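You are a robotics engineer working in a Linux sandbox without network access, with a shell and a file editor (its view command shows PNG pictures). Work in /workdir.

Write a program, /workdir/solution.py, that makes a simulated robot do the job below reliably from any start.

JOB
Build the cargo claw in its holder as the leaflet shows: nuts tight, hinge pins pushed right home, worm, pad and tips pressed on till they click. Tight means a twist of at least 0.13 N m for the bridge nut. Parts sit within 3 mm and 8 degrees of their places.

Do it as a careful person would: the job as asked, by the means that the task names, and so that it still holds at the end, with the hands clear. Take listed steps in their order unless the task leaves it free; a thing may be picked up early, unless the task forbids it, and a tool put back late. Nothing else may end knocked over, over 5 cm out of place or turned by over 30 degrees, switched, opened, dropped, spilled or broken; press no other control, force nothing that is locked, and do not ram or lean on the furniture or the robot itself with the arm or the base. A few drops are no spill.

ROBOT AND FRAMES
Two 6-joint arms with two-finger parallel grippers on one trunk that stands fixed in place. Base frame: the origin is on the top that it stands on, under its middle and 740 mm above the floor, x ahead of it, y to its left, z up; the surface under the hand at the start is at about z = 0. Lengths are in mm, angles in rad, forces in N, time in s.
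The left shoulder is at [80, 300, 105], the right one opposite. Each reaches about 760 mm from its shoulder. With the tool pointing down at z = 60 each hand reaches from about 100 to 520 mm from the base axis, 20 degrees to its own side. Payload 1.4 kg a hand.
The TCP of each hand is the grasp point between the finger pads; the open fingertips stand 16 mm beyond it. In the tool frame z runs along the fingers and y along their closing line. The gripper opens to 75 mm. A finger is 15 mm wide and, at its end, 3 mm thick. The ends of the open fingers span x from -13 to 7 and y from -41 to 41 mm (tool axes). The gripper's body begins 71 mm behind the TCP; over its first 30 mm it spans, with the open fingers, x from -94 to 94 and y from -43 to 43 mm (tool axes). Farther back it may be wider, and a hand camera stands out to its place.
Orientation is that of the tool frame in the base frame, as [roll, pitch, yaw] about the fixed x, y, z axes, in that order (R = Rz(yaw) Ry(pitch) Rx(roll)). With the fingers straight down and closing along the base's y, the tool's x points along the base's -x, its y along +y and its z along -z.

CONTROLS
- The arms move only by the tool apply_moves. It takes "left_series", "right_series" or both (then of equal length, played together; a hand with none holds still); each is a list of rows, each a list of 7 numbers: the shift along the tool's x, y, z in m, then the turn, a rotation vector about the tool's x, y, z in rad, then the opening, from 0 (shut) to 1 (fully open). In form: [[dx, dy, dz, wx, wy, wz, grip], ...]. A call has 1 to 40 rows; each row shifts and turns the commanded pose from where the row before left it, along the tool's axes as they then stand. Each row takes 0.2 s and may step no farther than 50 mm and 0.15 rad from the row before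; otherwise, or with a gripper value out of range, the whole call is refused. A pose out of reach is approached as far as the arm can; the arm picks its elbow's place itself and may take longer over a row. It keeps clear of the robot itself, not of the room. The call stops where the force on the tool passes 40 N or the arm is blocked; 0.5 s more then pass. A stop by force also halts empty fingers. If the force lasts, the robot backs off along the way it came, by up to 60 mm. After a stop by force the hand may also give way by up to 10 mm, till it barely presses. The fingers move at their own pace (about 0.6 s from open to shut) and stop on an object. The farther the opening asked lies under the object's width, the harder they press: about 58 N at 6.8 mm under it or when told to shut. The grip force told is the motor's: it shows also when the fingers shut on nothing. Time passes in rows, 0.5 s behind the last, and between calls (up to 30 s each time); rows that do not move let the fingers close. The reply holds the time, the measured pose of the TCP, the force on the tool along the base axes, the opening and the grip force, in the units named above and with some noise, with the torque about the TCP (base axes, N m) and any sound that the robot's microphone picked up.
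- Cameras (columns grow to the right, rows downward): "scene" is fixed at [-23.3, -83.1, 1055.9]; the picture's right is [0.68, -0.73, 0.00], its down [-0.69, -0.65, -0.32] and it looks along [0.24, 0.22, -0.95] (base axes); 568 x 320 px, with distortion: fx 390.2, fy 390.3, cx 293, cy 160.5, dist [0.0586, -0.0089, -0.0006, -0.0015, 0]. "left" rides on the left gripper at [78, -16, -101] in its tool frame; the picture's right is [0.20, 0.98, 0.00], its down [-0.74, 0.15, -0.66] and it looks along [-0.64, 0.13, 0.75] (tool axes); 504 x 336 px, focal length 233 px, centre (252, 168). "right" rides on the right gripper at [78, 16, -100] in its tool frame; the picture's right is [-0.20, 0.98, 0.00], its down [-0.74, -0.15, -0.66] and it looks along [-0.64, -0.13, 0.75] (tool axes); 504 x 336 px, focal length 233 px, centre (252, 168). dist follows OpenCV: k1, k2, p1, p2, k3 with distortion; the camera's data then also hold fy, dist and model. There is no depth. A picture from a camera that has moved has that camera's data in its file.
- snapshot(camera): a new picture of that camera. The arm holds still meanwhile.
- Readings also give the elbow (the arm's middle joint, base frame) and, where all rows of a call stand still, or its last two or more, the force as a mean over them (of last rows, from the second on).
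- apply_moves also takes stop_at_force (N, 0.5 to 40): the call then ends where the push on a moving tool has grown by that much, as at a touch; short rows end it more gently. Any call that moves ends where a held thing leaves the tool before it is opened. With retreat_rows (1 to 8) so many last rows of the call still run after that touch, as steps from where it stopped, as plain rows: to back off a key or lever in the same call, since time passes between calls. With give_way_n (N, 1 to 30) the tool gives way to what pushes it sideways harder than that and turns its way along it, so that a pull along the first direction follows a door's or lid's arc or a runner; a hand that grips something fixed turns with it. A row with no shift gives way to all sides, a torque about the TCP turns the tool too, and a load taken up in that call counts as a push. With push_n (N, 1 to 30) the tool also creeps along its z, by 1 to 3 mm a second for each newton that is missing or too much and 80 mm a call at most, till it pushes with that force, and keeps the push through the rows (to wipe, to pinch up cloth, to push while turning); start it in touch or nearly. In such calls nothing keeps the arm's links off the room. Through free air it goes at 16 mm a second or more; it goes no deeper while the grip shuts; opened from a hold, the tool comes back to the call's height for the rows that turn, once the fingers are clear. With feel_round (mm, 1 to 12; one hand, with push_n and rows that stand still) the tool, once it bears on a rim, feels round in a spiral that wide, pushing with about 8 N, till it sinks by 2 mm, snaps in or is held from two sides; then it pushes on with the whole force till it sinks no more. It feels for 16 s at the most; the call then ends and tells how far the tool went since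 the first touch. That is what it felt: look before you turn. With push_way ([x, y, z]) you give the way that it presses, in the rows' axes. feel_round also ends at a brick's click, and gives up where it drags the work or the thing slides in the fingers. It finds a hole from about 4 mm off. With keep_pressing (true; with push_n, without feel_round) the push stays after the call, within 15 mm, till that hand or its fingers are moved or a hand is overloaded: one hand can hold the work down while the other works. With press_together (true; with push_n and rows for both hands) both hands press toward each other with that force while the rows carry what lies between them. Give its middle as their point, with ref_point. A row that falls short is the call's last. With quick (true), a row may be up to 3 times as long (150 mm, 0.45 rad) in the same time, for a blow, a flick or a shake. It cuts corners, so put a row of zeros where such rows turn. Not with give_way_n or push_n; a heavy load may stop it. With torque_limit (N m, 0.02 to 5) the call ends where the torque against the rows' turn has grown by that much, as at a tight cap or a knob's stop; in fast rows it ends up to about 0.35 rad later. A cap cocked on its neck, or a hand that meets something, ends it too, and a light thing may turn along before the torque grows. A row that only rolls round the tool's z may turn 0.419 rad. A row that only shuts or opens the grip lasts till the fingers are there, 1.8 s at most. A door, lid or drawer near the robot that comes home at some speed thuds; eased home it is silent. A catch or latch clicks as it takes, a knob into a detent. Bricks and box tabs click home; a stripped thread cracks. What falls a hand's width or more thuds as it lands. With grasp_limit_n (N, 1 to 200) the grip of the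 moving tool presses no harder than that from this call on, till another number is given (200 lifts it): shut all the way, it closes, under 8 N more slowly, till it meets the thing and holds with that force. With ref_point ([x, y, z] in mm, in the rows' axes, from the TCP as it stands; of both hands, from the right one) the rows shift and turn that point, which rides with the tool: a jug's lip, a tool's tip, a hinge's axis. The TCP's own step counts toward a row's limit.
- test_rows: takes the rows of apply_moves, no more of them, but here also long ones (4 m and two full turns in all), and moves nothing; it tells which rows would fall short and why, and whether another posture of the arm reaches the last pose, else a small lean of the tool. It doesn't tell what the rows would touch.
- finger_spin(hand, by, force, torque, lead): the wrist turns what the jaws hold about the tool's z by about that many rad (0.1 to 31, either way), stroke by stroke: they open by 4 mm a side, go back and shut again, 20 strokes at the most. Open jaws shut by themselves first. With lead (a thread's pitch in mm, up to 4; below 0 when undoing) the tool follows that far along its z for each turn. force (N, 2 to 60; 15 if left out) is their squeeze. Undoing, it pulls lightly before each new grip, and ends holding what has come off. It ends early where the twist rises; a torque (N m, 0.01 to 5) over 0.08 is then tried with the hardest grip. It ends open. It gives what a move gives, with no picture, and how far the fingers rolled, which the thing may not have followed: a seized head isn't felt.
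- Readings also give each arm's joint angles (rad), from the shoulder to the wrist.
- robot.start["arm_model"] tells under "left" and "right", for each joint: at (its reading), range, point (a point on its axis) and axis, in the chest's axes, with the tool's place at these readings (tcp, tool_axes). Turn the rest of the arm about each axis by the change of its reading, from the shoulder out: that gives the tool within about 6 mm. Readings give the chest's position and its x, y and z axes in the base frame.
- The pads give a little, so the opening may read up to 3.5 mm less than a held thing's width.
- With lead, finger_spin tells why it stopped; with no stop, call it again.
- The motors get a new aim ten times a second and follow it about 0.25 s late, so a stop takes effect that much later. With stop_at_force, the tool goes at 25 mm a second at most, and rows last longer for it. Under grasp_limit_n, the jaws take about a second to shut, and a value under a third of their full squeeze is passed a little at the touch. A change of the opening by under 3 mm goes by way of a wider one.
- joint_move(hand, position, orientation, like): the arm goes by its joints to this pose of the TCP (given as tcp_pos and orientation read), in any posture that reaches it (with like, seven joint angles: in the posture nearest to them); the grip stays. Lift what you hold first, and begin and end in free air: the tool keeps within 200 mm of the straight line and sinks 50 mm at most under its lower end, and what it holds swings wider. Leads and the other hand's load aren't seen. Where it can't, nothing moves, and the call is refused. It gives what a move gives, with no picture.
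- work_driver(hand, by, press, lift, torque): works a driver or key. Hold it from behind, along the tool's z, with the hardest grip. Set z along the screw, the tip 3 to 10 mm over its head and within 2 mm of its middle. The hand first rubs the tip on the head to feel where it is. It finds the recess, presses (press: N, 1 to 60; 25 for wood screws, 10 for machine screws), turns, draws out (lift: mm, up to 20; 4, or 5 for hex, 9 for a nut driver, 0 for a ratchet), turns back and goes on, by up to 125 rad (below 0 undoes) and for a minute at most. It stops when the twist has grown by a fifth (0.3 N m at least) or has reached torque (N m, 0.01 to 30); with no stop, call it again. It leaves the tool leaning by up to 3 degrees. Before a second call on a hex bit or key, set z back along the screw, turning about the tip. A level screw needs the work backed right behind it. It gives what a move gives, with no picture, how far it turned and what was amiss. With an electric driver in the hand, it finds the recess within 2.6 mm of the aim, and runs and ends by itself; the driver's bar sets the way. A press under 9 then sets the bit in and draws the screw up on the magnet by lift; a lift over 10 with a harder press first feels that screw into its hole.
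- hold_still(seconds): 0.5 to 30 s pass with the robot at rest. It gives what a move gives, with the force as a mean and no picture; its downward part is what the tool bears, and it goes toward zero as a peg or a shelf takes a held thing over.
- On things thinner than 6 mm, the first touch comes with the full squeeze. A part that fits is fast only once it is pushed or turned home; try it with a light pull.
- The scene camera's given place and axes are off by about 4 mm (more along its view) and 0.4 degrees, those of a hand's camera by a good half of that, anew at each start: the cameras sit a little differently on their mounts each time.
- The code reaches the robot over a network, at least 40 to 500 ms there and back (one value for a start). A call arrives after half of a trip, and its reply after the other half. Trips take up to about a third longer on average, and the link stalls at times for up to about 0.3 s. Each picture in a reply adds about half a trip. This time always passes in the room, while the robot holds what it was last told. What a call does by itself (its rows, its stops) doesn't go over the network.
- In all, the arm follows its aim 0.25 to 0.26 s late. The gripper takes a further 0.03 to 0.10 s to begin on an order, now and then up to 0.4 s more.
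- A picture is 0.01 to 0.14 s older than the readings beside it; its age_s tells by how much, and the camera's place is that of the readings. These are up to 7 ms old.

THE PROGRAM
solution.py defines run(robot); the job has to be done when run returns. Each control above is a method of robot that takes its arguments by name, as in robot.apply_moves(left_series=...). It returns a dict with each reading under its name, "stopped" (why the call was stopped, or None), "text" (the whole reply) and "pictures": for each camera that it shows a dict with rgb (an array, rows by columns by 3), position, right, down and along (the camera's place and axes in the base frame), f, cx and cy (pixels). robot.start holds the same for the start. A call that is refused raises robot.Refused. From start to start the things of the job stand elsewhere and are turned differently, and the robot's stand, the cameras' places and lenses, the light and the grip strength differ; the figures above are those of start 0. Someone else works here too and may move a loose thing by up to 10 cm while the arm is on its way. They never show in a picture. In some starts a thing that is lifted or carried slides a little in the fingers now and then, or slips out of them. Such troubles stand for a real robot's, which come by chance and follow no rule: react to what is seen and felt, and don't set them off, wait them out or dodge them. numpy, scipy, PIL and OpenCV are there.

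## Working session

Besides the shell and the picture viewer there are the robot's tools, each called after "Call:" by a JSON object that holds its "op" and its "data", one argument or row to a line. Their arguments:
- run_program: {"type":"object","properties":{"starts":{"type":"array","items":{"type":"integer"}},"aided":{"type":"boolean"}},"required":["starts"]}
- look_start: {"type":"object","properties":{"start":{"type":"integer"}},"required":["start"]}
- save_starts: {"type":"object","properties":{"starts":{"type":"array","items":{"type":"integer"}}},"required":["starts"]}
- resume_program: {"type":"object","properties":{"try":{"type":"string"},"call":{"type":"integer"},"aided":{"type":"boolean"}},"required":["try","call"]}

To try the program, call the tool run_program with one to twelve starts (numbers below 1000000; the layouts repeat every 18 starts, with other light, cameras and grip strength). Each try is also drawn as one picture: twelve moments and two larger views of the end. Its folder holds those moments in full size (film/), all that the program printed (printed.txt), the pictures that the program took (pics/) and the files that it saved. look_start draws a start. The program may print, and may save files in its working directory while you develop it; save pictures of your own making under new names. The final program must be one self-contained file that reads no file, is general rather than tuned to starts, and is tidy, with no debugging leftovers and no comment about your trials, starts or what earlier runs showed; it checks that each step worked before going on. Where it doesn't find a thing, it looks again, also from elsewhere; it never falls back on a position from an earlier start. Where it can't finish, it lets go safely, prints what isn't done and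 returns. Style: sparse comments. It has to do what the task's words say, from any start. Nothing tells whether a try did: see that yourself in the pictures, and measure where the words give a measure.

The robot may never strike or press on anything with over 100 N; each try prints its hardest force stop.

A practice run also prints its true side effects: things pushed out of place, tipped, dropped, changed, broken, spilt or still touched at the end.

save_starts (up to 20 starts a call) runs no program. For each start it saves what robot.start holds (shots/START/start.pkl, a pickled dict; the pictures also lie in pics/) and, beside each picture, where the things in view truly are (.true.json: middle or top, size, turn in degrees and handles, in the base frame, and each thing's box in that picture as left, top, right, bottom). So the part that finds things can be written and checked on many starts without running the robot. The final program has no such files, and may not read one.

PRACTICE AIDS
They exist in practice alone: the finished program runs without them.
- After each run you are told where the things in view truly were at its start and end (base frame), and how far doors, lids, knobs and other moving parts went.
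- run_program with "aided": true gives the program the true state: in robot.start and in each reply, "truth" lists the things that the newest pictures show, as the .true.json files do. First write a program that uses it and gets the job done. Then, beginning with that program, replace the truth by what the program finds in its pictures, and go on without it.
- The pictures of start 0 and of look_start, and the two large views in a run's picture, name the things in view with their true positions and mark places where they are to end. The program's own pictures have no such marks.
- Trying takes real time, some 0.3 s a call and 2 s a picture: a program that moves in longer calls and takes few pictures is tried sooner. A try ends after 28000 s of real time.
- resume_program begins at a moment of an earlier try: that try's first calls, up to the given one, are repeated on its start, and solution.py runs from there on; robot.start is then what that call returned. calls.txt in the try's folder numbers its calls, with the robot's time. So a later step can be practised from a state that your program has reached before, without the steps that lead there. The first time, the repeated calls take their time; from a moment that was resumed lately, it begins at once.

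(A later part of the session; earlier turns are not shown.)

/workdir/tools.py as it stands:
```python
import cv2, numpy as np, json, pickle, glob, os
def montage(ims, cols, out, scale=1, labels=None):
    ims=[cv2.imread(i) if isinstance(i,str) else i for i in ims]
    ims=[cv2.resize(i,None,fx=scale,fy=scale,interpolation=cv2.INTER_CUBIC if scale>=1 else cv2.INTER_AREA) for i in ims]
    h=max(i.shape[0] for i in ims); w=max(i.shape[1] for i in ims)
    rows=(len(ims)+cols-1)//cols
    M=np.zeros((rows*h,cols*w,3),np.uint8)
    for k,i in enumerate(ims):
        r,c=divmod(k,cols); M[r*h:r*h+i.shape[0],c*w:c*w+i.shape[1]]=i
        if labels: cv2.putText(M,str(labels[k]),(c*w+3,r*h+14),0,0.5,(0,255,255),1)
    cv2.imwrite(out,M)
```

```bash
cd /workdir; for r in 015 016 017 018 019; do for d in runs/${r}_*; do [ -f $d/log.txt ] && echo -n "${d##*/}:$(grep -c '^  closed' $d/log.txt)/$(grep -c 'left the tool' $d/log.txt)/$(grep -c 'slid True' $d/log.txt) " | sed 's/_start/s/'; done; echo; done; grep -h -B4 -A3 "left the tool" runs/01[5678]_*/log.txt | grep -E "^SETBACK|carry|NOTE.*left the|closed" | cut -c1-130
```

```text
015s0:17/37/0 015s13:10/0/0 015s5:13/2/0 015s7:3/1/0 
016s0:0/0/0 016s13:0/0/0 016s4:0/0/0 016s5:0/0/0 016s8:0/0/0 016s9:0/0/0 
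017s0:8/0/0 017s10:3/0/0 017s11:8/0/1 017s13:10/0/4 017s14:7/0/4 017s2:3/4/0 017s3:7/0/0 017s4:8/0/2 017s5:3/0/0 017s7:4/1/0 017s8:8/0/2 017s9:1/1/0 
018s0:17/0/1 018s1:15/2/6 018s11:21/0/3 018s13:24/0/0 018s14:23/0/4 018s15:21/0/1 018s16:22/0/1 018s2:21/0/1 018s3:24/0/0 018s5:25/0/1 018s7:23/0/2 018s9:13/1/1 
019s0:9/0/0 019s1:5/1/0 019s11:14/1/1 019s13:8/0/0 019s15:13/0/1 019s2:1/0/0 019s3:4/1/0 019s4:13/1/0 019s5:3/0/0 019s6:1/0/0 019s7:11/1/0 019s9:6/0/0 
    NOTE left ['stopped in row 39 (left hand): the held thing left the tool; the commanded pose is now the measured one']
    NOTE left ['stopped in row 34 (left hand): the held thing left the tool; the commanded pose is now the measured one']
    NOTE left ['stopped in row 35 (left hand): the held thing left the tool; the commanded pose is now the measured one']
    NOTE left ['stopped in row 27 (left hand): the held thing left the tool; the commanded pose is now the measured one']
    NOTE left ['stopped in row 27 (left hand): the held thing left the tool; the commanded pose is now the measured one']
    NOTE left ['stopped in row 19 (left hand): the held thing left the tool; the commanded pose is now the measured one']
    NOTE left ['stopped in row 20 (left hand): the held thing left the tool; the commanded pose is now the measured one']
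    NOTE left ['stopped in row 36 (left hand): the held thing left the tool; the commanded pose is now the measured one']
    NOTE left ['stopped in row 21 (left hand): the held thing left the tool; the commanded pose is now the measured one']
    NOTE left ['stopped in row 20 (left hand): the held thing left the tool; the commanded pose is now the measured one']
    NOTE left ['stopped in row 21 (left hand): the held thing left the tool; the commanded pose is now the measured one']
    NOTE left ['stopped in row 29 (left hand): the held thing left the tool; the commanded pose is now the measured one']
    NOTE left ['stopped in row 21 (left hand): the held thing left the tool; the commanded pose is now the measured one']
    NOTE left ['stopped in row 21 (left hand): the held thing left the tool; the commanded pose is now the measured one']
    NOTE left ['stopped in row 21 (left hand): the held thing left the tool; the commanded pose is now the measured one']
    NOTE left ['stopped in row 21 (left hand): the held thing left the tool; the commanded pose is now the measured one']
    NOTE left ['stopped in row 31 (left hand): the held thing left the tool; the commanded pose is now the measured one']
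    NOTE left ['stopped in row 23 (left hand): the held thing left the tool; the commanded pose is now the measured one']
    NOTE left ['stopped in row 39 (left hand): the held thing left the tool; the commanded pose is now the measured one']
    NOTE left ['stopped in row 31 (left hand): the held thing left the tool; the commanded pose is now the measured one']
    NOTE left ['stopped in row 23 (left hand): the held thing left the tool; the commanded pose is now the measured one']
    NOTE left ['stopped in row 24 (left hand): the held thing left the tool; the commanded pose is now the measured one']
    NOTE left ['stopped in row 24 (left hand): the held thing left the tool; the commanded pose is now the measured one']
    NOTE left ['stopped in row 24 (left hand): the held thing left the tool; the commanded pose is now the measured one']
    NOTE left ['stopped in row 24 (left hand): the held thing left the tool; the commanded pose is now the measured one']
    NOTE left ['stopped in row 24 (left hand): the held thing left the tool; the commanded pose is now the measured one']
    NOTE left ['stopped in row 24 (left hand): the held thing left the tool; the commanded pose is now the measured one']
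    NOTE left ['stopped in row 25 (left hand): the held thing left the tool; the commanded pose is now the measured one']
    NOTE left ['stopped in row 26 (left hand): the held thing left the tool; the commanded pose is now the measured one']
    NOTE left ['stopped in row 33 (left hand): the held thing left the tool; the commanded pose is now the measured one']
    NOTE left ['stopped in row 34 (left hand): the held thing left the tool; the commanded pose is now the measured one']
    NOTE left ['stopped in row 33 (left hand): the held thing left the tool; the commanded pose is now the measured one']
    NOTE left ['stopped in row 26 (left hand): the held thing left the tool; the commanded pose is now the measured one']
    NOTE left ['stopped in row 26 (left hand): the held thing left the tool; the commanded pose is now the measured one']
    NOTE left ['stopped in row 27 (left hand): the held thing left the tool; the commanded pose is now the measured one']
    NOTE left ['stopped in row 27 (left hand): the held thing left the tool; the commanded pose is now the measured one']
    NOTE left ['stopped in row 34 (left hand): the held thing left the tool; the commanded pose is now the measured one']
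    NOTE right ['stopped in row 29 (right hand): the held thing left the tool; the commanded pose is now the measured one']
    NOTE right ['stopped in row 25 (right hand): the held thing left the tool; the commanded pose is now the measured one']
  carry 2.0 [0.69 0.29 1.26 1.4  0.02 0.48] [10. 10. 10. 10. 10. 20. 20. 20. 20. 20.] [ 0.   0.  16.1]
    NOTE right ['stopped in row 12 (right hand): the held thing left the tool; the commanded pose is now the measured one']
SETBACK the arm was stopped on its way
SETBACK the bush slipped out
    NOTE right ['stopped in row 30 (right hand): the held thing left the tool; the commanded pose is now the measured one']
    NOTE right ['stopped in row 29 (right hand): the held thing left the tool; the commanded pose is now the measured one']
    NOTE right ['stopped in row 20 (right hand): the held thing left the tool; the commanded pose is now the measured one']
    NOTE right ['stopped in row 28 (right hand): the held thing left the tool; the commanded pose is now the measured one']
    NOTE right ['stopped in row 18 (right hand): the held thing left the tool; the commanded pose is now the measured one']
  closed 18.9 51.7 [-0.5  1.1  1.2]
  carry 4.2 [-0.73  0.17  1.46  0.98  0.53  0.71] 58 10.0 [ 0.    0.   28.65]
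    NOTE left ['stopped in row 17 (left hand): the held thing left the tool; the commanded pose is now the measured one']
SETBACK 87 the arm was stopped on its way
SETBACK 87 the servo slipped out
  carry 3.9 [-0.24 -0.18  1.74  1.21 -0.13 -0.22] 58 10.0 [ 0.    0.   22.15]
    NOTE right ['stopped (right hand): the held thing left the tool; the commanded pose is now the measured one']
SETBACK 214 the servo slipped out
SETBACK 1597 the finger does not go in
  carry 0.8 [-0.84 -0.06  1.94  0.82  0.07  0.22] 10 20.0 [ 0.    0.   76.29]
    NOTE right ['stopped in row 13 (right hand): the held thing left the tool; the commanded pose is now the measured one']
SETBACK 1609 the arm was stopped on its way
  closed 11.3 51.6 [ 0.   0.3 -0.3]
  carry 3.2 [-1.39  0.14  1.62  1.38  0.37  1.75] 10 20.0 [ 0.    0.   66.68]
    NOTE left ['stopped in row 10 (left hand): the held thing left the tool; the commanded pose is now the measured one']
SETBACK 860 the arm was stopped on its way
SETBACK 860 the finger slipped out
```

```bash
cd /workdir && wc -l src/*.py lib.py drive.py fake.py && cat drive.py && cat lib.py
```

```text
   115 src/a_math.py
   171 src/b_solid.py
   197 src/c_fit.py
   422 src/d_arm.py
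   178 src/e_parts.py
   276 src/f_world.py
   114 src/f_zfallen.py
    85 src/g_space.py
   226 src/h_bench.py
   180 src/i_plan.py
   377 src/j_hand.py
   290 src/k_job.py
   147 lib.py
    65 drive.py
    70 fake.py
  2913 total
import sys; sys.path.insert(0,'/workdir')
from lib import *
import traceback,resource
CAP=930
class Cap(Exception): pass
def alltruth(b,kind): return [(t['centre'],t['yaw'],t['foot_top_z']) for t in b.robot.truth or [] if SH.get(t['name'])==kind.name]
def drop_test(b,kind,rng,onto):
    part=b.loose(kind)[int(rng.integers(len(b.loose(kind))))]; others=[t for t in b.all(kind) if t is not part]
    def table(): 
        S=next(b.spots(kind,kind.upright)); return S
    def drop():
        if part not in b.things: return
        S=table(); M=b.moves([part],S); m=b.plan(part,min(S,key=lambda s:M[part,s].cost))
        if m is NO_MOVE: raise Setback('no pick')
        log('MOVE %.0f'%b.robot.clock,kind.name,m.arm.name,'for drop'); b.pick(m); arm=m.arm
        for _ in range(300):
            d=rng.uniform(-1,1,2)*(60 if onto else 170); p=b.holder.centre()*[1,1,0]+np.r_[d,rng.uniform(110,140) if onto else rng.uniform(50,130)]+UP*45*(kind is FINGER)
            if not onto and (abs(d).max()<105 or not 150<p[0]<340): continue
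            q=arm.joints_for(frame((turn_z(rng.uniform(-40,40))@arm.tool())[:3,:3],p))
            if arm.link.room(q)>0.1 and b.terrain(arm).around(arm,q[None],b.load_points(arm,arm.width))[0]>=5: break
        b.travel(arm,q); log('DROP %.0f'%b.robot.clock,kind.name,part.centre().round()); arm.wait(2,part.width+5); arm.shut()
        try: b.check_grip(arm)
        except Setback: pass
    b.attempt(drop,2)
    def step():
        P=[t for t in b.find(kind) if t not in others]
        if not P: raise Setback('not found')
        p=P[-1]
        if kind.stands(p.pose()) and abs(p.pose()[2,3]-kind.upright[2,3])<1 and getattr(p,'moved',0): return True
        S=table(); M=b.moves([p],S) if kind.stands(p.pose()) else None
        seat=min(S,key=lambda s:M[p,s].cost) if M else S[0]
        m=b.next_move(p,seat)
        if m is NO_MOVE: b.forget(p); raise Setback('unreachable')
        b.transfer(m); p.moved=1
    for _ in range(4):
        if b.attempt(step,3): return log('RECOVERED %.0f'%b.robot.clock,kind.name,alltruth(b,kind))
def run(robot):
    n=int(re.findall(r'start(\d+)',os.getcwd())[0])
    robot=Spy(robot); b=Job(robot); pickle.dump(robot.start,open('start.pkl','wb')); spy_views(b)
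    fill,send=Job.fill,Arm.send
    def snd(a,*k,**o):
        if robot.clock>CAP: raise Cap()
        return send(a,*k,**o)
    def fil(b,seats):
        if seats[0].kind in (BUSH,BRIDGE,PAD): return [b.holder]
        if seats[0].kind is NUT: return []
        return fill(b,seats)
    Job.fill,Arm.send=fil,snd
    try:
        b.wake(); b.attempt(b.survey,2); dump(b)
        log('SURVEY',robot.clock,[a.name for a in b.hands],b.ends,{k.name:len(b.all(k)) for k in PARTS if len(b.all(k))!=k.count})
        if n in (0,7,11,15): list(b.build()); b.finish()
        else:
            rng=np.random.default_rng(n)
            K={1:'tip finger servo pin nut',2:'finger tip worm pad pin',3:'pin tip finger bush bridge',4:'tip nut finger pin worm',
               5:'finger pad tip pin servo',6:'tip bridge finger nut pin',9:'finger pin bush tip pad',13:'tip servo finger worm pin'}[n].split()
            for i,k in enumerate(K*2):
                try: drop_test(b,KINDS[k],rng,(i+n)%3==0)
                except Setback as e: log('FAILED %.0f'%robot.clock,k,e); KINDS[k].count=len(b.all(KINDS[k]))
                except ValueError: log('CRASH',traceback.format_exc()[-500:])
                checkpoint(b)
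    except Cap: log('CAPPED')
    except Exception: log('CRASH',traceback.format_exc()[-900:])
    log('END',robot.clock,len(RECORD),'cpu %.0f'%time.process_time(),'rss',resource.getrusage(0).ru_maxrss//1000)
    pickle.dump(RECORD,open('rec.pkl','wb')); dump(b,'end.pkl')
import glob,os,sys,pickle,time
sys.path.insert(0,'/workdir')
for _f in sorted(glob.glob('/workdir/src/*.py')): exec(compile(open(_f).read(),_f,'exec'))
from tools import montage
np.set_printoptions(precision=2,suppress=True,linewidth=170)
def draw(pic,lines,k=3,win=None,gam=0.7):
    im=pic.rgb[:,:,::-1]
    if win is None: win=(0,0,504,336)
    x0,y0,w,h=win
    M=np.array([[k,0,-k*x0+(k-1)/2],[0,k,-k*y0+(k-1)/2]],float)
    o=cv2.warpAffine(im,M,(int(w*k),int(h*k)),flags=cv2.INTER_CUBIC); o=(255*np.clip(o/230.,0,1)**gam).astype(np.uint8)
    for uv,c in lines:
        for i,p in enumerate(uv):
            q=M@[p[0],p[1],1]
            if abs(q).max()>1e4: continue
            cc=c if isinstance(c,tuple) else ((0,200,0) if c[i]>0.3 else (0,0,255))
            cv2.circle(o,(int(q[0]*8),int(q[1]*8)),8,cc,-1,cv2.LINE_AA,3)
    return o
def fituv(f): return (f.line.pic.project(apply(f.T,f.line.X)),f.w)
class Fake:
    def __init__(s,n): s.start=pickle.load(open(f'/workdir/shots/{n}/start.pkl','rb'))
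DOWN=np.diag([-1,1,-1.])
def lean(a,t,p=(0,0,0),roll=0): return frame((turn_z(a)@turn_y(-t)@turn_z(roll))[:3,:3]@DOWN,p)
def which(robot):
    p=robot.start['pictures']['scene']['position']
    return int(np.argmin([np.linalg.norm(pickle.load(open(f'/workdir/shots/{s}/start.pkl','rb'))['pictures']['scene']['position']-p) for s in range(18)]))
def notes(t): return [l for l in t.split('\n') if l.strip() and not any(l.startswith(k) for k in ('clock','left_','right_','chest')) and 'allow a turn' not in l and l!='taken' and not l.startswith(('stops so far','hardest press'))]
LOG=open('log.txt','w') if 'runs' in os.getcwd() else sys.stdout
def log(*a): print(*a,file=LOG,flush=True)
RECORD=[]; FITS=[]
class Spy:
    "wraps the robot: keeps the last truth"
    def __init__(s,robot): s.r=robot; s.start=robot.start; s.Refused=robot.Refused; s.truth=robot.start.get('truth'); s.clock=0; s.calls=0
    def __getattr__(s,k):
        f=getattr(s.r,k)
        def g(*a,**kw):
            r=f(*a,**kw); s.calls+=1; s.last=r; s.clock=r.get('clock',s.clock)
            if k=='snapshot': s.truth=r.get('truth')
            return r
        return g
def record(v,b,**kw):
    A=v.arm; os.makedirs('mine',exist_ok=True); j=os.path.abspath('mine/%03d.png'%len(RECORD)); cv2.imwrite(j,v.pic.rgb[:,:,::-1],[cv2.IMWRITE_PNG_COMPRESSION,1])
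    RECORD.append(dict(h=A.name,png=j,f=v.pic.f,c=v.pic.centre+0.5,q=[a.q.copy() for a in b.arms],way=A.way.copy(),w=[a.width for a in b.arms],truth=b.robot.truth,C=A.camera()[0],**kw))
def replay(b,r):
    for a,q,w in zip(b.arms,r['q'],r['w']): a.note(a.link.pose(q)); a.width=w
    A=b.arms[r['h']=='right']; A.way=r['way'].copy()
    return A,Picture(dict(rgb=rgb_of(r),f=r['f'],cx=r['c'][0],cy=r['c'][1]))
def refine(builder,P,obs,fixed=(),iters=4,psig=3.0,wide=2.0,verbose=True):
    """obs: list of dict(pic,T,T0,cov,others). joint fit of parameters and poses"""
    keys=[k for k in P if k not in fixed]; P=dict(P); P0=dict(P)
    for it in range(iters):
        sh=Shape(builder(P)); dV=[]
        for k in keys:
            Q=dict(P); Q[k]+=0.01; dV.append((np.vstack([V for V,_ in builder(Q)])-sh.V)/0.01)
        dV=np.array(dV); A=np.eye(len(keys))/psig**2; b=np.array([(P0[k]-P[k]) for k in keys])/psig**2; sc=[]
        for o in obs:
            f=Fit(o['pic'],sh,o['T0'],o['cov'],o.get('others',()),o['T'],(wide if it<iters-2 else 1.2,),step=o.get('step',2.5))
            o['T']=f.T; o['fit']=f; l=f.line; sc.append(f.score)
            if f.count<6: continue
            r,w,J=l.match(f.T,wide*0.7 if it<iters-2 else 0.8)
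            e=sh.ends[l.edge]; dX=dV[:,e[:,0]]*(1-l.t)[None,:,None]+dV[:,e[:,1]]*l.t[None,:,None]
            K=np.einsum('knj,nj->nk',dX,J[:,:3]); pr=inv(o['cov'])
            Hjj=J.T@(J*w[:,None])+pr; Hjk=J.T@(K*w[:,None]); gj=J.T@(w*r)-pr@untwist(inv(o['T0'])@f.T)
            A+=K.T@(K*w[:,None])-Hjk.T@np.linalg.solve(Hjj,Hjk); b+=K.T@(w*r)-Hjk.T@np.linalg.solve(Hjj,gj)
        d=np.linalg.solve(A,b)
        for k,x in zip(keys,d): P[k]+=x
    sd=np.sqrt(np.diag(inv(A)))
    if verbose: print('score',np.mean(sc).round(3),', '.join('%s=%.2f'%(k,P[k])+('?' if s>0.25 else '') for k,s in zip(keys,sd)))
    return P
def G(p): return type('o',(),p)
SH={'bearing bridge':'bridge','bridge nut':'nut','bronze bush':'bush','claw servo':'servo','hinge pin':'pin','palm pad':'pad','rubber tip':'tip','toothed finger':'finger','worm gear':'worm'}
def tpose(t):
    "pose of my model from a truth entry (upright things)"
    n=SH[t['name']]; c=t['centre']; y=t['yaw']; T=shift(c[0],c[1],t['foot_top_z'][0])
    if n=='servo': return T@turn_z(y+90)@shift(0,-10.1)
    if n=='finger': return T@turn_z(y)@shift(1.3)
    if n=='bridge': return T@turn_z(y+90)
    if n=='pin': return shift(*c)@turn_z(y+90)@shift(1)
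    return T@turn_z(y)
class Rec:
    def __init__(s,d): s.start=pickle.load(open(d+'/start.pkl','rb')); s.rec=pickle.load(open(d+'/rec.pkl','rb'))
    def truths(s):
        T={}
        for r in s.rec:
            for t in r['truth'] or []:
                if t['name'] in SH: T[(t['name'],tuple(t['centre']))]=t
        return [T[k] for k in sorted(T)]
DBG=[]
def spy_views(b):
    "record every view"
    old=View.__init__
    def init(v,arm,things,pic=None):
        old(v,arm,things,pic)
        if pic is None: record(v,b,tag=sys._getframe(1).f_code.co_name,clock=b.robot.clock)
    View.__init__=init
def truth_error(b,TR):
    o=[]
    for th in b.things:
        m=[t for t in TR if SH.get(t['name'])==th.kind.name and norm(tpose(t)[:3,3]-th.pose()[:3,3])<25]
        if m:
            e=tpose(m[0])[:3,3]-th.pose()[:3,3]; dy=0 if th.kind.round else wrap(yaw_of(tpose(m[0]))-yaw_of(th.pose()),360/len(th.kind.turns) if th.kind is not PIN else 360)
            if norm(e)>3.5 or abs(dy)>4: o.append('%s e%.0f y%.0f'%(th.kind.name,norm(e),dy))
        else: o.append('%s@%s/%.0f'%(th.kind.name,th.pose()[:2,3].round().astype(int),yaw_of(th.pose())))
    return ' '.join(o)
def dump(b,name='bench.pkl'):
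    r=b.robot; b.robot=None
    for a in b.arms: a.robot=None
    class P(pickle.Pickler):
        def persistent_id(s,o):
            if isinstance(o,Kind): return ('k',o.name)
            if isinstance(o,Shape):
                for k in KINDS.values():
                    if k.shape is o: return ('s',k.name)
    P(open(name,'wb')).dump(b); b.robot=r
    for a in b.arms: a.robot=r
def undump(name,robot=None):
    class U(pickle.Unpickler):
        def persistent_load(s,p): return KINDS[p[1]] if p[0]=='k' else KINDS[p[1]].shape
    b=U(open(name,'rb')).load(); b.robot=robot
    for a in b.arms: a.robot=robot
    return b
KINDS={k.name:k for k in PARTS+[HOLDER,RACK]}
SHOWN=[0]
def show(view,fits):
    "log the fits of a view and keep a picture of them"
    SHOWN[0]+=1; n=len(RECORD)-1
    log('    #%d'%n,' '.join('%s:%.2f/%.1f%s'%(t.kind.name,f.score,f.surprise,'' if f.good else '!') for t,f in fits), (untwist(inv(shift(*PINCH))@fits[0][0].local())[:3] if isinstance(fits[0][0].parent,Arm) else ''))
    if RECORD: RECORD[-1]['fits']=[(t.kind.name,f.T,f.good,f.line.pic.project(apply(f.T,f.line.X)).astype(np.float32),getattr(f,'w',np.zeros(len(f.line))).astype(np.float32)) for t,f in fits]; RECORD[-1]['items']=[(t.kind.name,inv(view.arm.camera()[0])@t.pose()) for t in view.things]; RECORD[-1]['lens']=view.arm.lens_pose()
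def tell(b,part):
    m=[t for t in getattr(b.robot,'truth',None) or [] if SH.get(t['name'])==part.kind.name and norm(t['centre']-part.centre())<25]
    h=[t for t in getattr(b.robot,'truth',None) or [] if 'holder' in t['name']]
    return ['true %s yaw %s z %s'%(np.array(t['centre']),t['yaw'],t['foot_top_z']) for t in m]
def checkpoint(b):
    if 'runs' in os.getcwd():
        n=b.robot.calls; dump(b,'bench%d.pkl'%n); log('CHECKPOINT',n,b.robot.clock,'cpu %.0f'%time.process_time()); pickle.dump(RECORD,open('rec.pkl','wb'))

def rgb_of(r): return cv2.imread(r['png'])[:,:,::-1].copy() if isinstance(r['png'],str) else cv2.imdecode(r['png'],1)
def pic_of(r): return Picture(dict(rgb=rgb_of(r),f=r['f'],cx=r['c'][0],cy=r['c'][1]))
def resume(robot,path):
    "continue from a checkpoint pickle"
    robot=Spy(robot); b=undump('/workdir/runs/'+path,robot); robot.calls=int(re.findall(r'\d+',path)[-1]); robot.clock=robot.start['clock']; spy_views(b)
    b.__dict__.setdefault('shunned',[])
    for a in b.arms:
        if not hasattr(a,'flex'): a.flex,a.strain=b.belief.add(0,a.FLEX/2),np.zeros(6)
    return b
BIAS=[0]
def TEST_BIAS(k): return BIAS[0]*(k==0)
```

```bash
cd /workdir && cat src/g_space.py src/h_bench.py
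```

```text
# ---------------------------------------------------------------- free space and ways through it

GIRTH = 38


class Terrain:
    """Height maps of the obstacles, grown by each of a few margins for the hand and for the arm's links.
    The claw's fingers overhang, so the hand is tested against their true shape."""

    MARGINS, LINK_MARGINS = (1, 2.5, 5, 10, 20), (5, 20)
    CORNER, SIZE = np.array([-300, -1000]), (1200, 2000)

    def __init__(self, solids, fingers):
        bulges = [apply(T, V) for T in fingers for V, _ in FINGER.shape.solids]
        self.fingers, self.beside_finger = fingers, self.heights(bulges, [20])[20]
        self.maps = self.heights(solids, self.MARGINS) | self.heights(solids + bulges, np.add(self.LINK_MARGINS, GIRTH))

    def heights(self, solids, widths):
        maps = {width: np.zeros(self.SIZE, np.int16) for width in widths}
        for V in sorted(solids, key=lambda V: V[:, 2].max()):
            outline = cv2.convexHull(np.round(8 * (V[:, :2] - self.CORNER)[:, ::-1]).astype(np.int32))
            for width, heights in maps.items():
                top = int(4 * (V[:, 2].max() + width))
                cv2.fillConvexPoly(heights, outline, top, shift=3)
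                cv2.polylines(heights, [outline], True, top, int(2 * width), shift=3)
        return {width: heights.ravel() for width, heights in maps.items()}

    def clearance(self, X, margins, girth, floor):
        """The widest margin that each set of balls keeps; from the table it keeps floor times as much."""
        at = np.clip(X[..., :2] - self.CORNER + 0.5, 0, np.subtract(self.SIZE, 1)).astype(np.int32)
        cell, z = at[..., 0] * self.SIZE[1] + at[..., 1], 4 * X[..., 2]
        clear, open_ = np.zeros(len(X)), np.arange(len(X))
        for margin in margins:
            heights = np.maximum(self.maps[girth + margin][cell[open_]], 4 * (girth + max(1.5, floor * margin)))
            open_ = open_[(z[open_] > heights).all(1)]
            clear[open_] = margin
        if not girth:
            row, point = np.nonzero((z < self.beside_finger[cell]) & (clear > 0)[:, None])
            for T in self.fingers if len(row) else ():
                gaps = FINGER.shape.distances(apply(inv(T), X[row, point]))
                np.minimum.at(clear, row, gaps * (gaps > 1.3))
        return clear

    def around(self, arm, Q, points, floor=0.0):
        """The clearance of the forearm, and of points that ride with the tool, at each set of angles."""
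        clear, share = np.zeros(len(Q)), np.linspace(0, 1, 9)[:, None]
        for first in range(0, len(Q), 200):
            q = Q[first:first + 200]
            P = arm.link.points(q)
            motor = P[:, 2:] - 52 * (spin(2, q[:, 0]) @ spin(1, q[:, 1:4].sum(1)))[:, None, :, 0]
            links = np.concatenate([P[:, 1:2] + share * (P[:, 2:3] - P[:, 1:2]), P[:, 3:], motor], 1)
            clear[first:first + 200] = np.minimum(self.clearance(apply(arm.tool(q), points), self.MARGINS, 0, floor),
                                                  self.clearance(links, self.LINK_MARGINS, GIRTH, floor))
        return clear

    def route(self, arm, goal, points, rng):
        """Angles to pass on the way to goal, each with the least clearance of its leg."""
        ends = np.array([arm.q, goal])
        high = np.c_[ends[:, 0], [[-0.2, 1.1, 1.6]] * 2, ends[:, 4:]]
        vias = [ends + (high - ends) * share for share in (0.15, 0.35, 0.6, 1)]
        vias += [arm.within_limits(arm.joints_for(moved(arm.tool(ends), UP * rise))) for rise in (20, 45, 80)]
        vias = np.vstack(vias)
        vias = np.vstack([vias, np.repeat(vias, 2, axis=0) + rng.normal(0, 0.2, (2 * len(vias), 6))])
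        vias = vias[arm.link.room(vias) > 0]
        nodes = np.vstack([ends, vias[self.around(arm, vias, points) > 0]])
        length = norm((nodes[:, None] - nodes) * [400, 400, 300, 240, 190, 110], axis=2)
        cost, clear = length + 120, {}
        while True:
            before = dijkstra(cost, indices=0, return_predecessors=True)[1]
            if before[1] < 0:
                return []
            path = [1]
            while path[0]:
                path.insert(0, before[path[0]])
            legs = list(zip(path, path[1:]))
            if all(leg in clear for leg in legs):
                return [(nodes[b], clear[a, b]) for a, b in legs]
            for a, b in set(legs) - set(clear):
                n = int(length[a, b] / 12) + 2
                c = self.around(arm, nodes[a] + (nodes[b] - nodes[a]) * (np.arange(n)[:, None] + 0.5) / n, points, 3)
                clear[a, b] = c.min()
                # Only the first steps may graze something, if the arm already stands that close.
                excused = min(np.argmax(np.r_[c, 1] > 0), 4) * (a == 0)
                risk = length[a, b] * np.mean((20 / np.maximum(c, 1)) ** 1.3 - 1) + 3000 * excused
                cost[a, b] = 0 if (c == 0).sum() > excused else cost[a, b] + risk
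# ---------------------------------------------------------------- looking about

STANCES = np.array([turn_z(way) @ turn_y(-tilt) @ pointing(roll - way, 0) for tilt in (0, 15, 30, 45, 60)
                    for way in range(0, 360, 30 if tilt else 360) for roll in range(0, 360, 20)])
CELLS = np.moveaxis(np.mgrid[0:900:10, -1000:1000:10, 0:1][..., 0], 0, -1) + np.array([5.0, 5, 0])
NEAR, AJAR = 430, 12


class Bench:
    """The two arms, and what they know of the table."""

    def __init__(self, robot):
        self.robot, self.belief, self.rng = robot, Belief(), np.random.default_rng(1)
        self.arms = [Arm(robot, name, self.belief) for name in ("left", "right")]
        self.things, self.active, self.hands, self.sought = [], None, self.arms, PARTS
        self.seen, self.table, self.wood = np.zeros((3, *CELLS.shape[:2]), bool)
        sides = [arm.tool()[1, 3] for arm in self.arms]
        self.ends = [min(sides[1] - 90, -NEAR), max(sides[0] + 90, NEAR)]

    def all(self, kind):
        return [thing for thing in self.things if thing.kind is kind]

    def loose(self, kind):
        return [thing for thing in self.all(kind) if thing.parent is None]

    def surroundings(self):
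        """Solids that stand for the trunk, the arms' feet and all that has not been seen to be bare table."""
        solids = [rod(53, 0, 60), rod(42, 0, 105), box(-300, 24, -24, 24, 0, 1000)]
        solids += [rod(52, 0, 150, *arm.link.base[:2]) for arm in self.arms]
        solids += [box(-300, 900, -1000, self.ends[0], 0, 1000), box(-300, 900, self.ends[1], 1000, 0, 1000)]
        if not (self.all(HOLDER) and self.all(RACK)):
            solids.append(box(150, NEAR, -1000, 1000, 0, 112))
        elif len(self.all(FINGER)) < FINGER.count:
            solids.append(apply(self.all(RACK)[0].pose(), box(-36, 36, -98, 98, 0, 112)))
        free = self.table | (CELLS[..., 0] < NEAR)
        for thing in self.things:
            if thing.parent is None:
                V = apply(thing.pose(), thing.shape.V)[:, 1::-1] - CELLS[0, 0, 1::-1]
                free |= grown(cv2.fillConvexPoly(np.uint8(free) * 0, cv2.convexHull(np.int32(V / 10 + 0.5)), 1), 2)
        free = grown(grown(free, 4), -4)
        fronts = 10 * np.argmin(np.vstack([free[:, ::2] & free[:, 1::2], np.zeros(100, bool)]), axis=0)
        for x, y in zip(fronts, range(-1000, 1000, 20)):
            # Behind the holder stands the leaflet, which leans back.
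            leans = any(abs(y - holder.centre()[1]) < 220 for holder in self.all(HOLDER))
            steps = [(x + 0.55 * z, z + 20) for z in range(0, 241, 15)] if leans else [(x, 255)]
            solids += [box(front, 900, y, y + 20, 0, top) for front, top in steps]
        return solids

    def terrain(self, arm, without=None, ghosts=()):
        """What an arm must keep clear of, less one thing and with some (kind, pose) that are not there yet."""
        items = [(thing.kind, thing.pose()) for thing in self.things if thing not in (without, arm.held)] + list(ghosts)
        solids = [apply(T, V) for kind, T in items if kind is not FINGER for V, _ in kind.shape.solids]
        other = self.arms[arm is self.arms[0]]
        q = self.parked(other)
        links = other.link.points(q)[1:, None] + rod(45, -45, 0)[::3]
        solids += [apply(other.tool(q), hand_points(AJAR)), links.reshape(-1, 3)]
        return Terrain(self.surroundings() + solids, [T for kind, T in items if kind is FINGER])

    def load_points(self, arm, width):
        points = hand_points(width)[::2]
        return np.vstack([points, apply(arm.held.local(), arm.held.kind.points)]) if arm.held else points

    def parked(self, arm):
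        return np.array([0.15 * np.sign(arm.link.base[1]), -0.45, 1.25, 1.6, 0, 0])

    def use(self, arm):
        """Parks the arm that worked last, if it is not this one."""
        if self.active not in (None, arm):
            self.travel(self.active, self.parked(self.active), AJAR)
        if arm not in (None, self.active):
            arm.sync(arm.q)
        self.active = arm

    def travel(self, arm, goal, opening=None):
        self.use(arm)
        terrain, points = self.terrain(arm), self.load_points(arm, max(arm.width, opening or 0))
        legs = terrain.route(arm, goal, points, self.rng)
        if not legs:
            # The hand may stand closer to something than a route is allowed to come.
            back = arm.line(moved(arm.tool(), 20 * unit(UP - arm.tool()[:3, 2])))
            if arm.link.room(back).min() > -0.03 and terrain.around(arm, arm.q[None], points)[0] < 5:
                arm.follow(back, 35)
            legs = terrain.route(arm, goal, points, self.rng)
        if not legs:
            raise Setback("there is no free way")
        log("  travel", arm.name, [float(c) for _, c in legs])  #dev
        for k, (q, clear) in enumerate(legs):
            late = k == 0 and len(legs) > 1 and clear < 20
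            if not arm.follow([q], np.interp(clear, [2.5, 20], [70, 220]), None if late else opening, 0):
                raise Setback("the arm was stopped on its way")
        arm.sync(arm.aim)

    def wake(self):
        """Raises both hands, and lets each camera learn its mount from the sight of its jaws."""
        for arm in self.arms:
            rise = arm.link.solve(moved(arm.link.pose(arm.q), 70 * UP))
            parked = self.parked(arm)
            arm.follow([arm.within_limits(rise), np.r_[rise[0], parked[1:]]], rest=0)
            arm.follow([parked], rest=4)
            for opening in (arm.WIDEST, 40, AJAR):
                arm.wait(2, opening)
                View(arm, self.things).measure_jaws()

    def look(self, arm):
        """Takes a picture and learns what it shows of the table."""
        view = View(arm, self.things)
        view.study(self.sought)
        eye = view.arm.camera()[0]
        P = apply(inv(eye), CELLS.reshape(-1, 3)).reshape(CELLS.shape)
        uv, covered, far = view.pic.project(P), view.covered(), norm(P, axis=2)
        shown = view.pic.inside(uv) & (P[..., 2] > 0) & (far < 1.75 * eye[2, 3])
        u, v = np.round(uv[shown]).astype(int).T
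        self.table[shown] |= ~covered[v, u] & (view.pic.tints[v, u] == 0)
        self.wood[shown] |= grown(RACK.key[view.pic.tints] & ~covered, -2)[v, u]
        if view.sure() or not self.all(HOLDER):
            plain = ~grown(view.covered(()), 12)[v, u] & view.pic.inside(uv[shown], 18)
            self.seen[shown] |= plain & (far[shown] < 470) & (far[shown] > 1.05 * eye[2, 3])
        rows = CELLS[0, self.table[:60].sum(0) > 8, 1].tolist()
        self.ends = [min([self.ends[0], *rows]), max([self.ends[1], *rows])]
        return view

    def look_at(self, point, distance, arms=None, unlike=()):
        """Looks at a point from above, if possible not from the directions in unlike. Returns the view, or None."""
        choices = []
        for arm in arms or self.hands:
            spot = apply(arm.lens, distance * unit([0, -0.32, 1]))
            poses = frame(STANCES[:, :3, :3], point - STANCES[:, :3, :3] @ spot)
            Q = arm.joints_for(poses)
            keep = arm.link.room(Q) > 0.08
            keep[keep] = self.terrain(arm).around(arm, Q[keep], self.load_points(arm, arm.width), 3) >= 20
            for q, eye in zip(Q[keep], poses[keep] @ arm.lens):
                sight = unit(point - eye[:3, 3])
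                cost = (angle(sight, -UP) / 30) ** 2 + 0.5 * norm((q - arm.q) * [1, 1, 1, 1, 1, 0.5]) + abs(q[4]) / 2
                cost += 1.5 * (arm is not self.active) + sum(max(0, 4 - angle(sight, old) / 10) for old in unlike)
                choices.append((cost, arm, q, sight))
        if not choices:
            return None
        _, arm, q, sight = min(choices, key=lambda choice: choice[0])
        self.travel(arm, q, None if arm.held else AJAR)
        view = self.look(arm)
        view.sight = sight
        return view

    def views_over(self, centre, looks=40):
        """Views of the unseen table, outward from centre."""
        reach, off = np.min([norm(CELLS - arm.link.base, axis=2) for arm in self.hands], 0), norm((CELLS - centre)[..., :2], axis=2)
        within = (reach < 640) & (reach > 90) & (norm(CELLS, axis=2) > 60) & (CELLS[..., 0] < 640) & (off < 700)
        prior = within / (1 + (off / 300) ** 2) * np.where(abs(CELLS[..., 0] - 270) < 190, 1, 0.2)
        aimed = np.zeros_like(self.seen)
        while looks:
            wanted = ~self.seen * (CELLS[..., 1] > self.ends[0] - 60) * (CELLS[..., 1] < self.ends[1] + 60)
            wanted = prior * (wanted + 30 * self.wood * (not self.all(RACK)))
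            gain = cv2.GaussianBlur(wanted, (0, 0), 8, borderType=cv2.BORDER_CONSTANT) * (wanted > 0) * ~aimed
            if gain.max() < 0.002:
                return
            spot = CELLS.reshape(-1, 3)[gain.argmax()]
            aimed |= norm(CELLS - spot, axis=2) < 60
            view = next(self.views_round(spot, (310, 400, 230)), None)
            log("search", spot, bool(view), "%.3f" % gain.max(), len(self.things))  #dev
            if view:
                looks -= 1
                yield view

    def views_round(self, point, distances, arms=None):
        """Views of a point from one side after another."""
        sights = []
        for distance in distances:
            if view := self.look_at(point, distance, arms, sights):
                sights.append(view.sight)
                yield view

    def look_for(self, kinds, views):
        """Takes views until all things of some kinds are known. Tells whether they are."""
        return any(all(len(self.all(kind)) >= kind.count for kind in kinds) for _ in itertools.chain([None], views))

    def survey(self):
        """Finds the holder and the rack, gauges both arms on the holder, then finds the parts."""
        self.seen[:] = False
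        if not self.look_for((HOLDER, RACK), self.views_over(np.array([300.0, 0, 0]))):
            raise Setback("the holder or the rack was not found")
        self.seen[:] = False
        self.holder, self.rack = self.all(HOLDER)[0], self.all(RACK)[0]
        self.hands = [arm for arm in sorted(self.arms, key=lambda arm: arm is not self.active)
                      if len(list(self.views_round(self.holder.centre(), (200, 260, 200), [arm]))) > 1]
        self.look_for([FINGER], self.views_round(self.rack.centre(), (290, 250, 330, 290)))
        self.look_for(PARTS, self.views_over(self.holder.centre()))

    def examine(self, kind, spot):
        """Looks at a spot from several sides, and adds the part that lies there, if any."""
        glimpses = []
        for count, view in enumerate(self.views_round(spot, (210, 170, 170, 200, 260))):
            glimpse = Glimpse(view, kind, self.things)
            if glimpse.focus(spot):
                glimpses.append(glimpse)
                spot[:] = meeting(glimpses)
            log("  glimpse #%d" % (len(RECORD) - 1), len(glimpses), spot)  #dev
            if len(glimpses) == 3 or count - len(glimpses) > 0:
                break
        rating, W = fallen_pose(kind, glimpses) if len(glimpses) > 1 else (0, None)
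        if rating > 0.5 and len(self.all(kind)) < kind.count:
            on_foot = kind.stands(W) and apply(W, kind.shape.V)[:, 2].min() < 4.5
            W = kind.stood(W) if on_foot else W
            self.things.append(Thing(self.belief, kind, W, lying(kind, W, 2, 3) if on_foot else kind.about_middle(1.2, 3)))
            log("FOUND %.0f" % self.robot.clock, kind.name, "%.2f" % rating, on_foot, apply(W, kind.middle), W[:3, 2], W[:3, 0], tell(self, self.things[-1]))  #dev

    def inspections(self, kind, near):
        """Looks over the table, outward from near, and examines each patch that may be a part of a kind."""
        tried = []
        for view in itertools.chain(self.views_round(near * [1, 1, 0], (280, 330)), self.views_over(near, 16)):
            for spot in sorted(Glimpse(view, kind, self.things).spots(), key=lambda spot: norm(spot - near)):
                cell = tuple(np.clip((spot - CELLS[0, 0])[:2] / 10, 0, np.subtract(CELLS.shape[:2], 1)).astype(int))
                on_table = spot[0] < NEAR or grown(self.table, 3)[cell]
                log("  spot", spot, on_table)  #dev
                if on_table and len(tried) < 10 and all(norm(spot - old) > 30 for old in tried):
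                    tried.append(spot.copy())
                    self.examine(kind, spot)
                    yield
            yield

    def recover(self, kind, near):
        """Looks for missing parts, however they may lie."""
        self.seen[:], self.sought = False, ()
        try:
            self.look_for([kind], self.inspections(kind, near))
        finally:
            self.sought = PARTS
```

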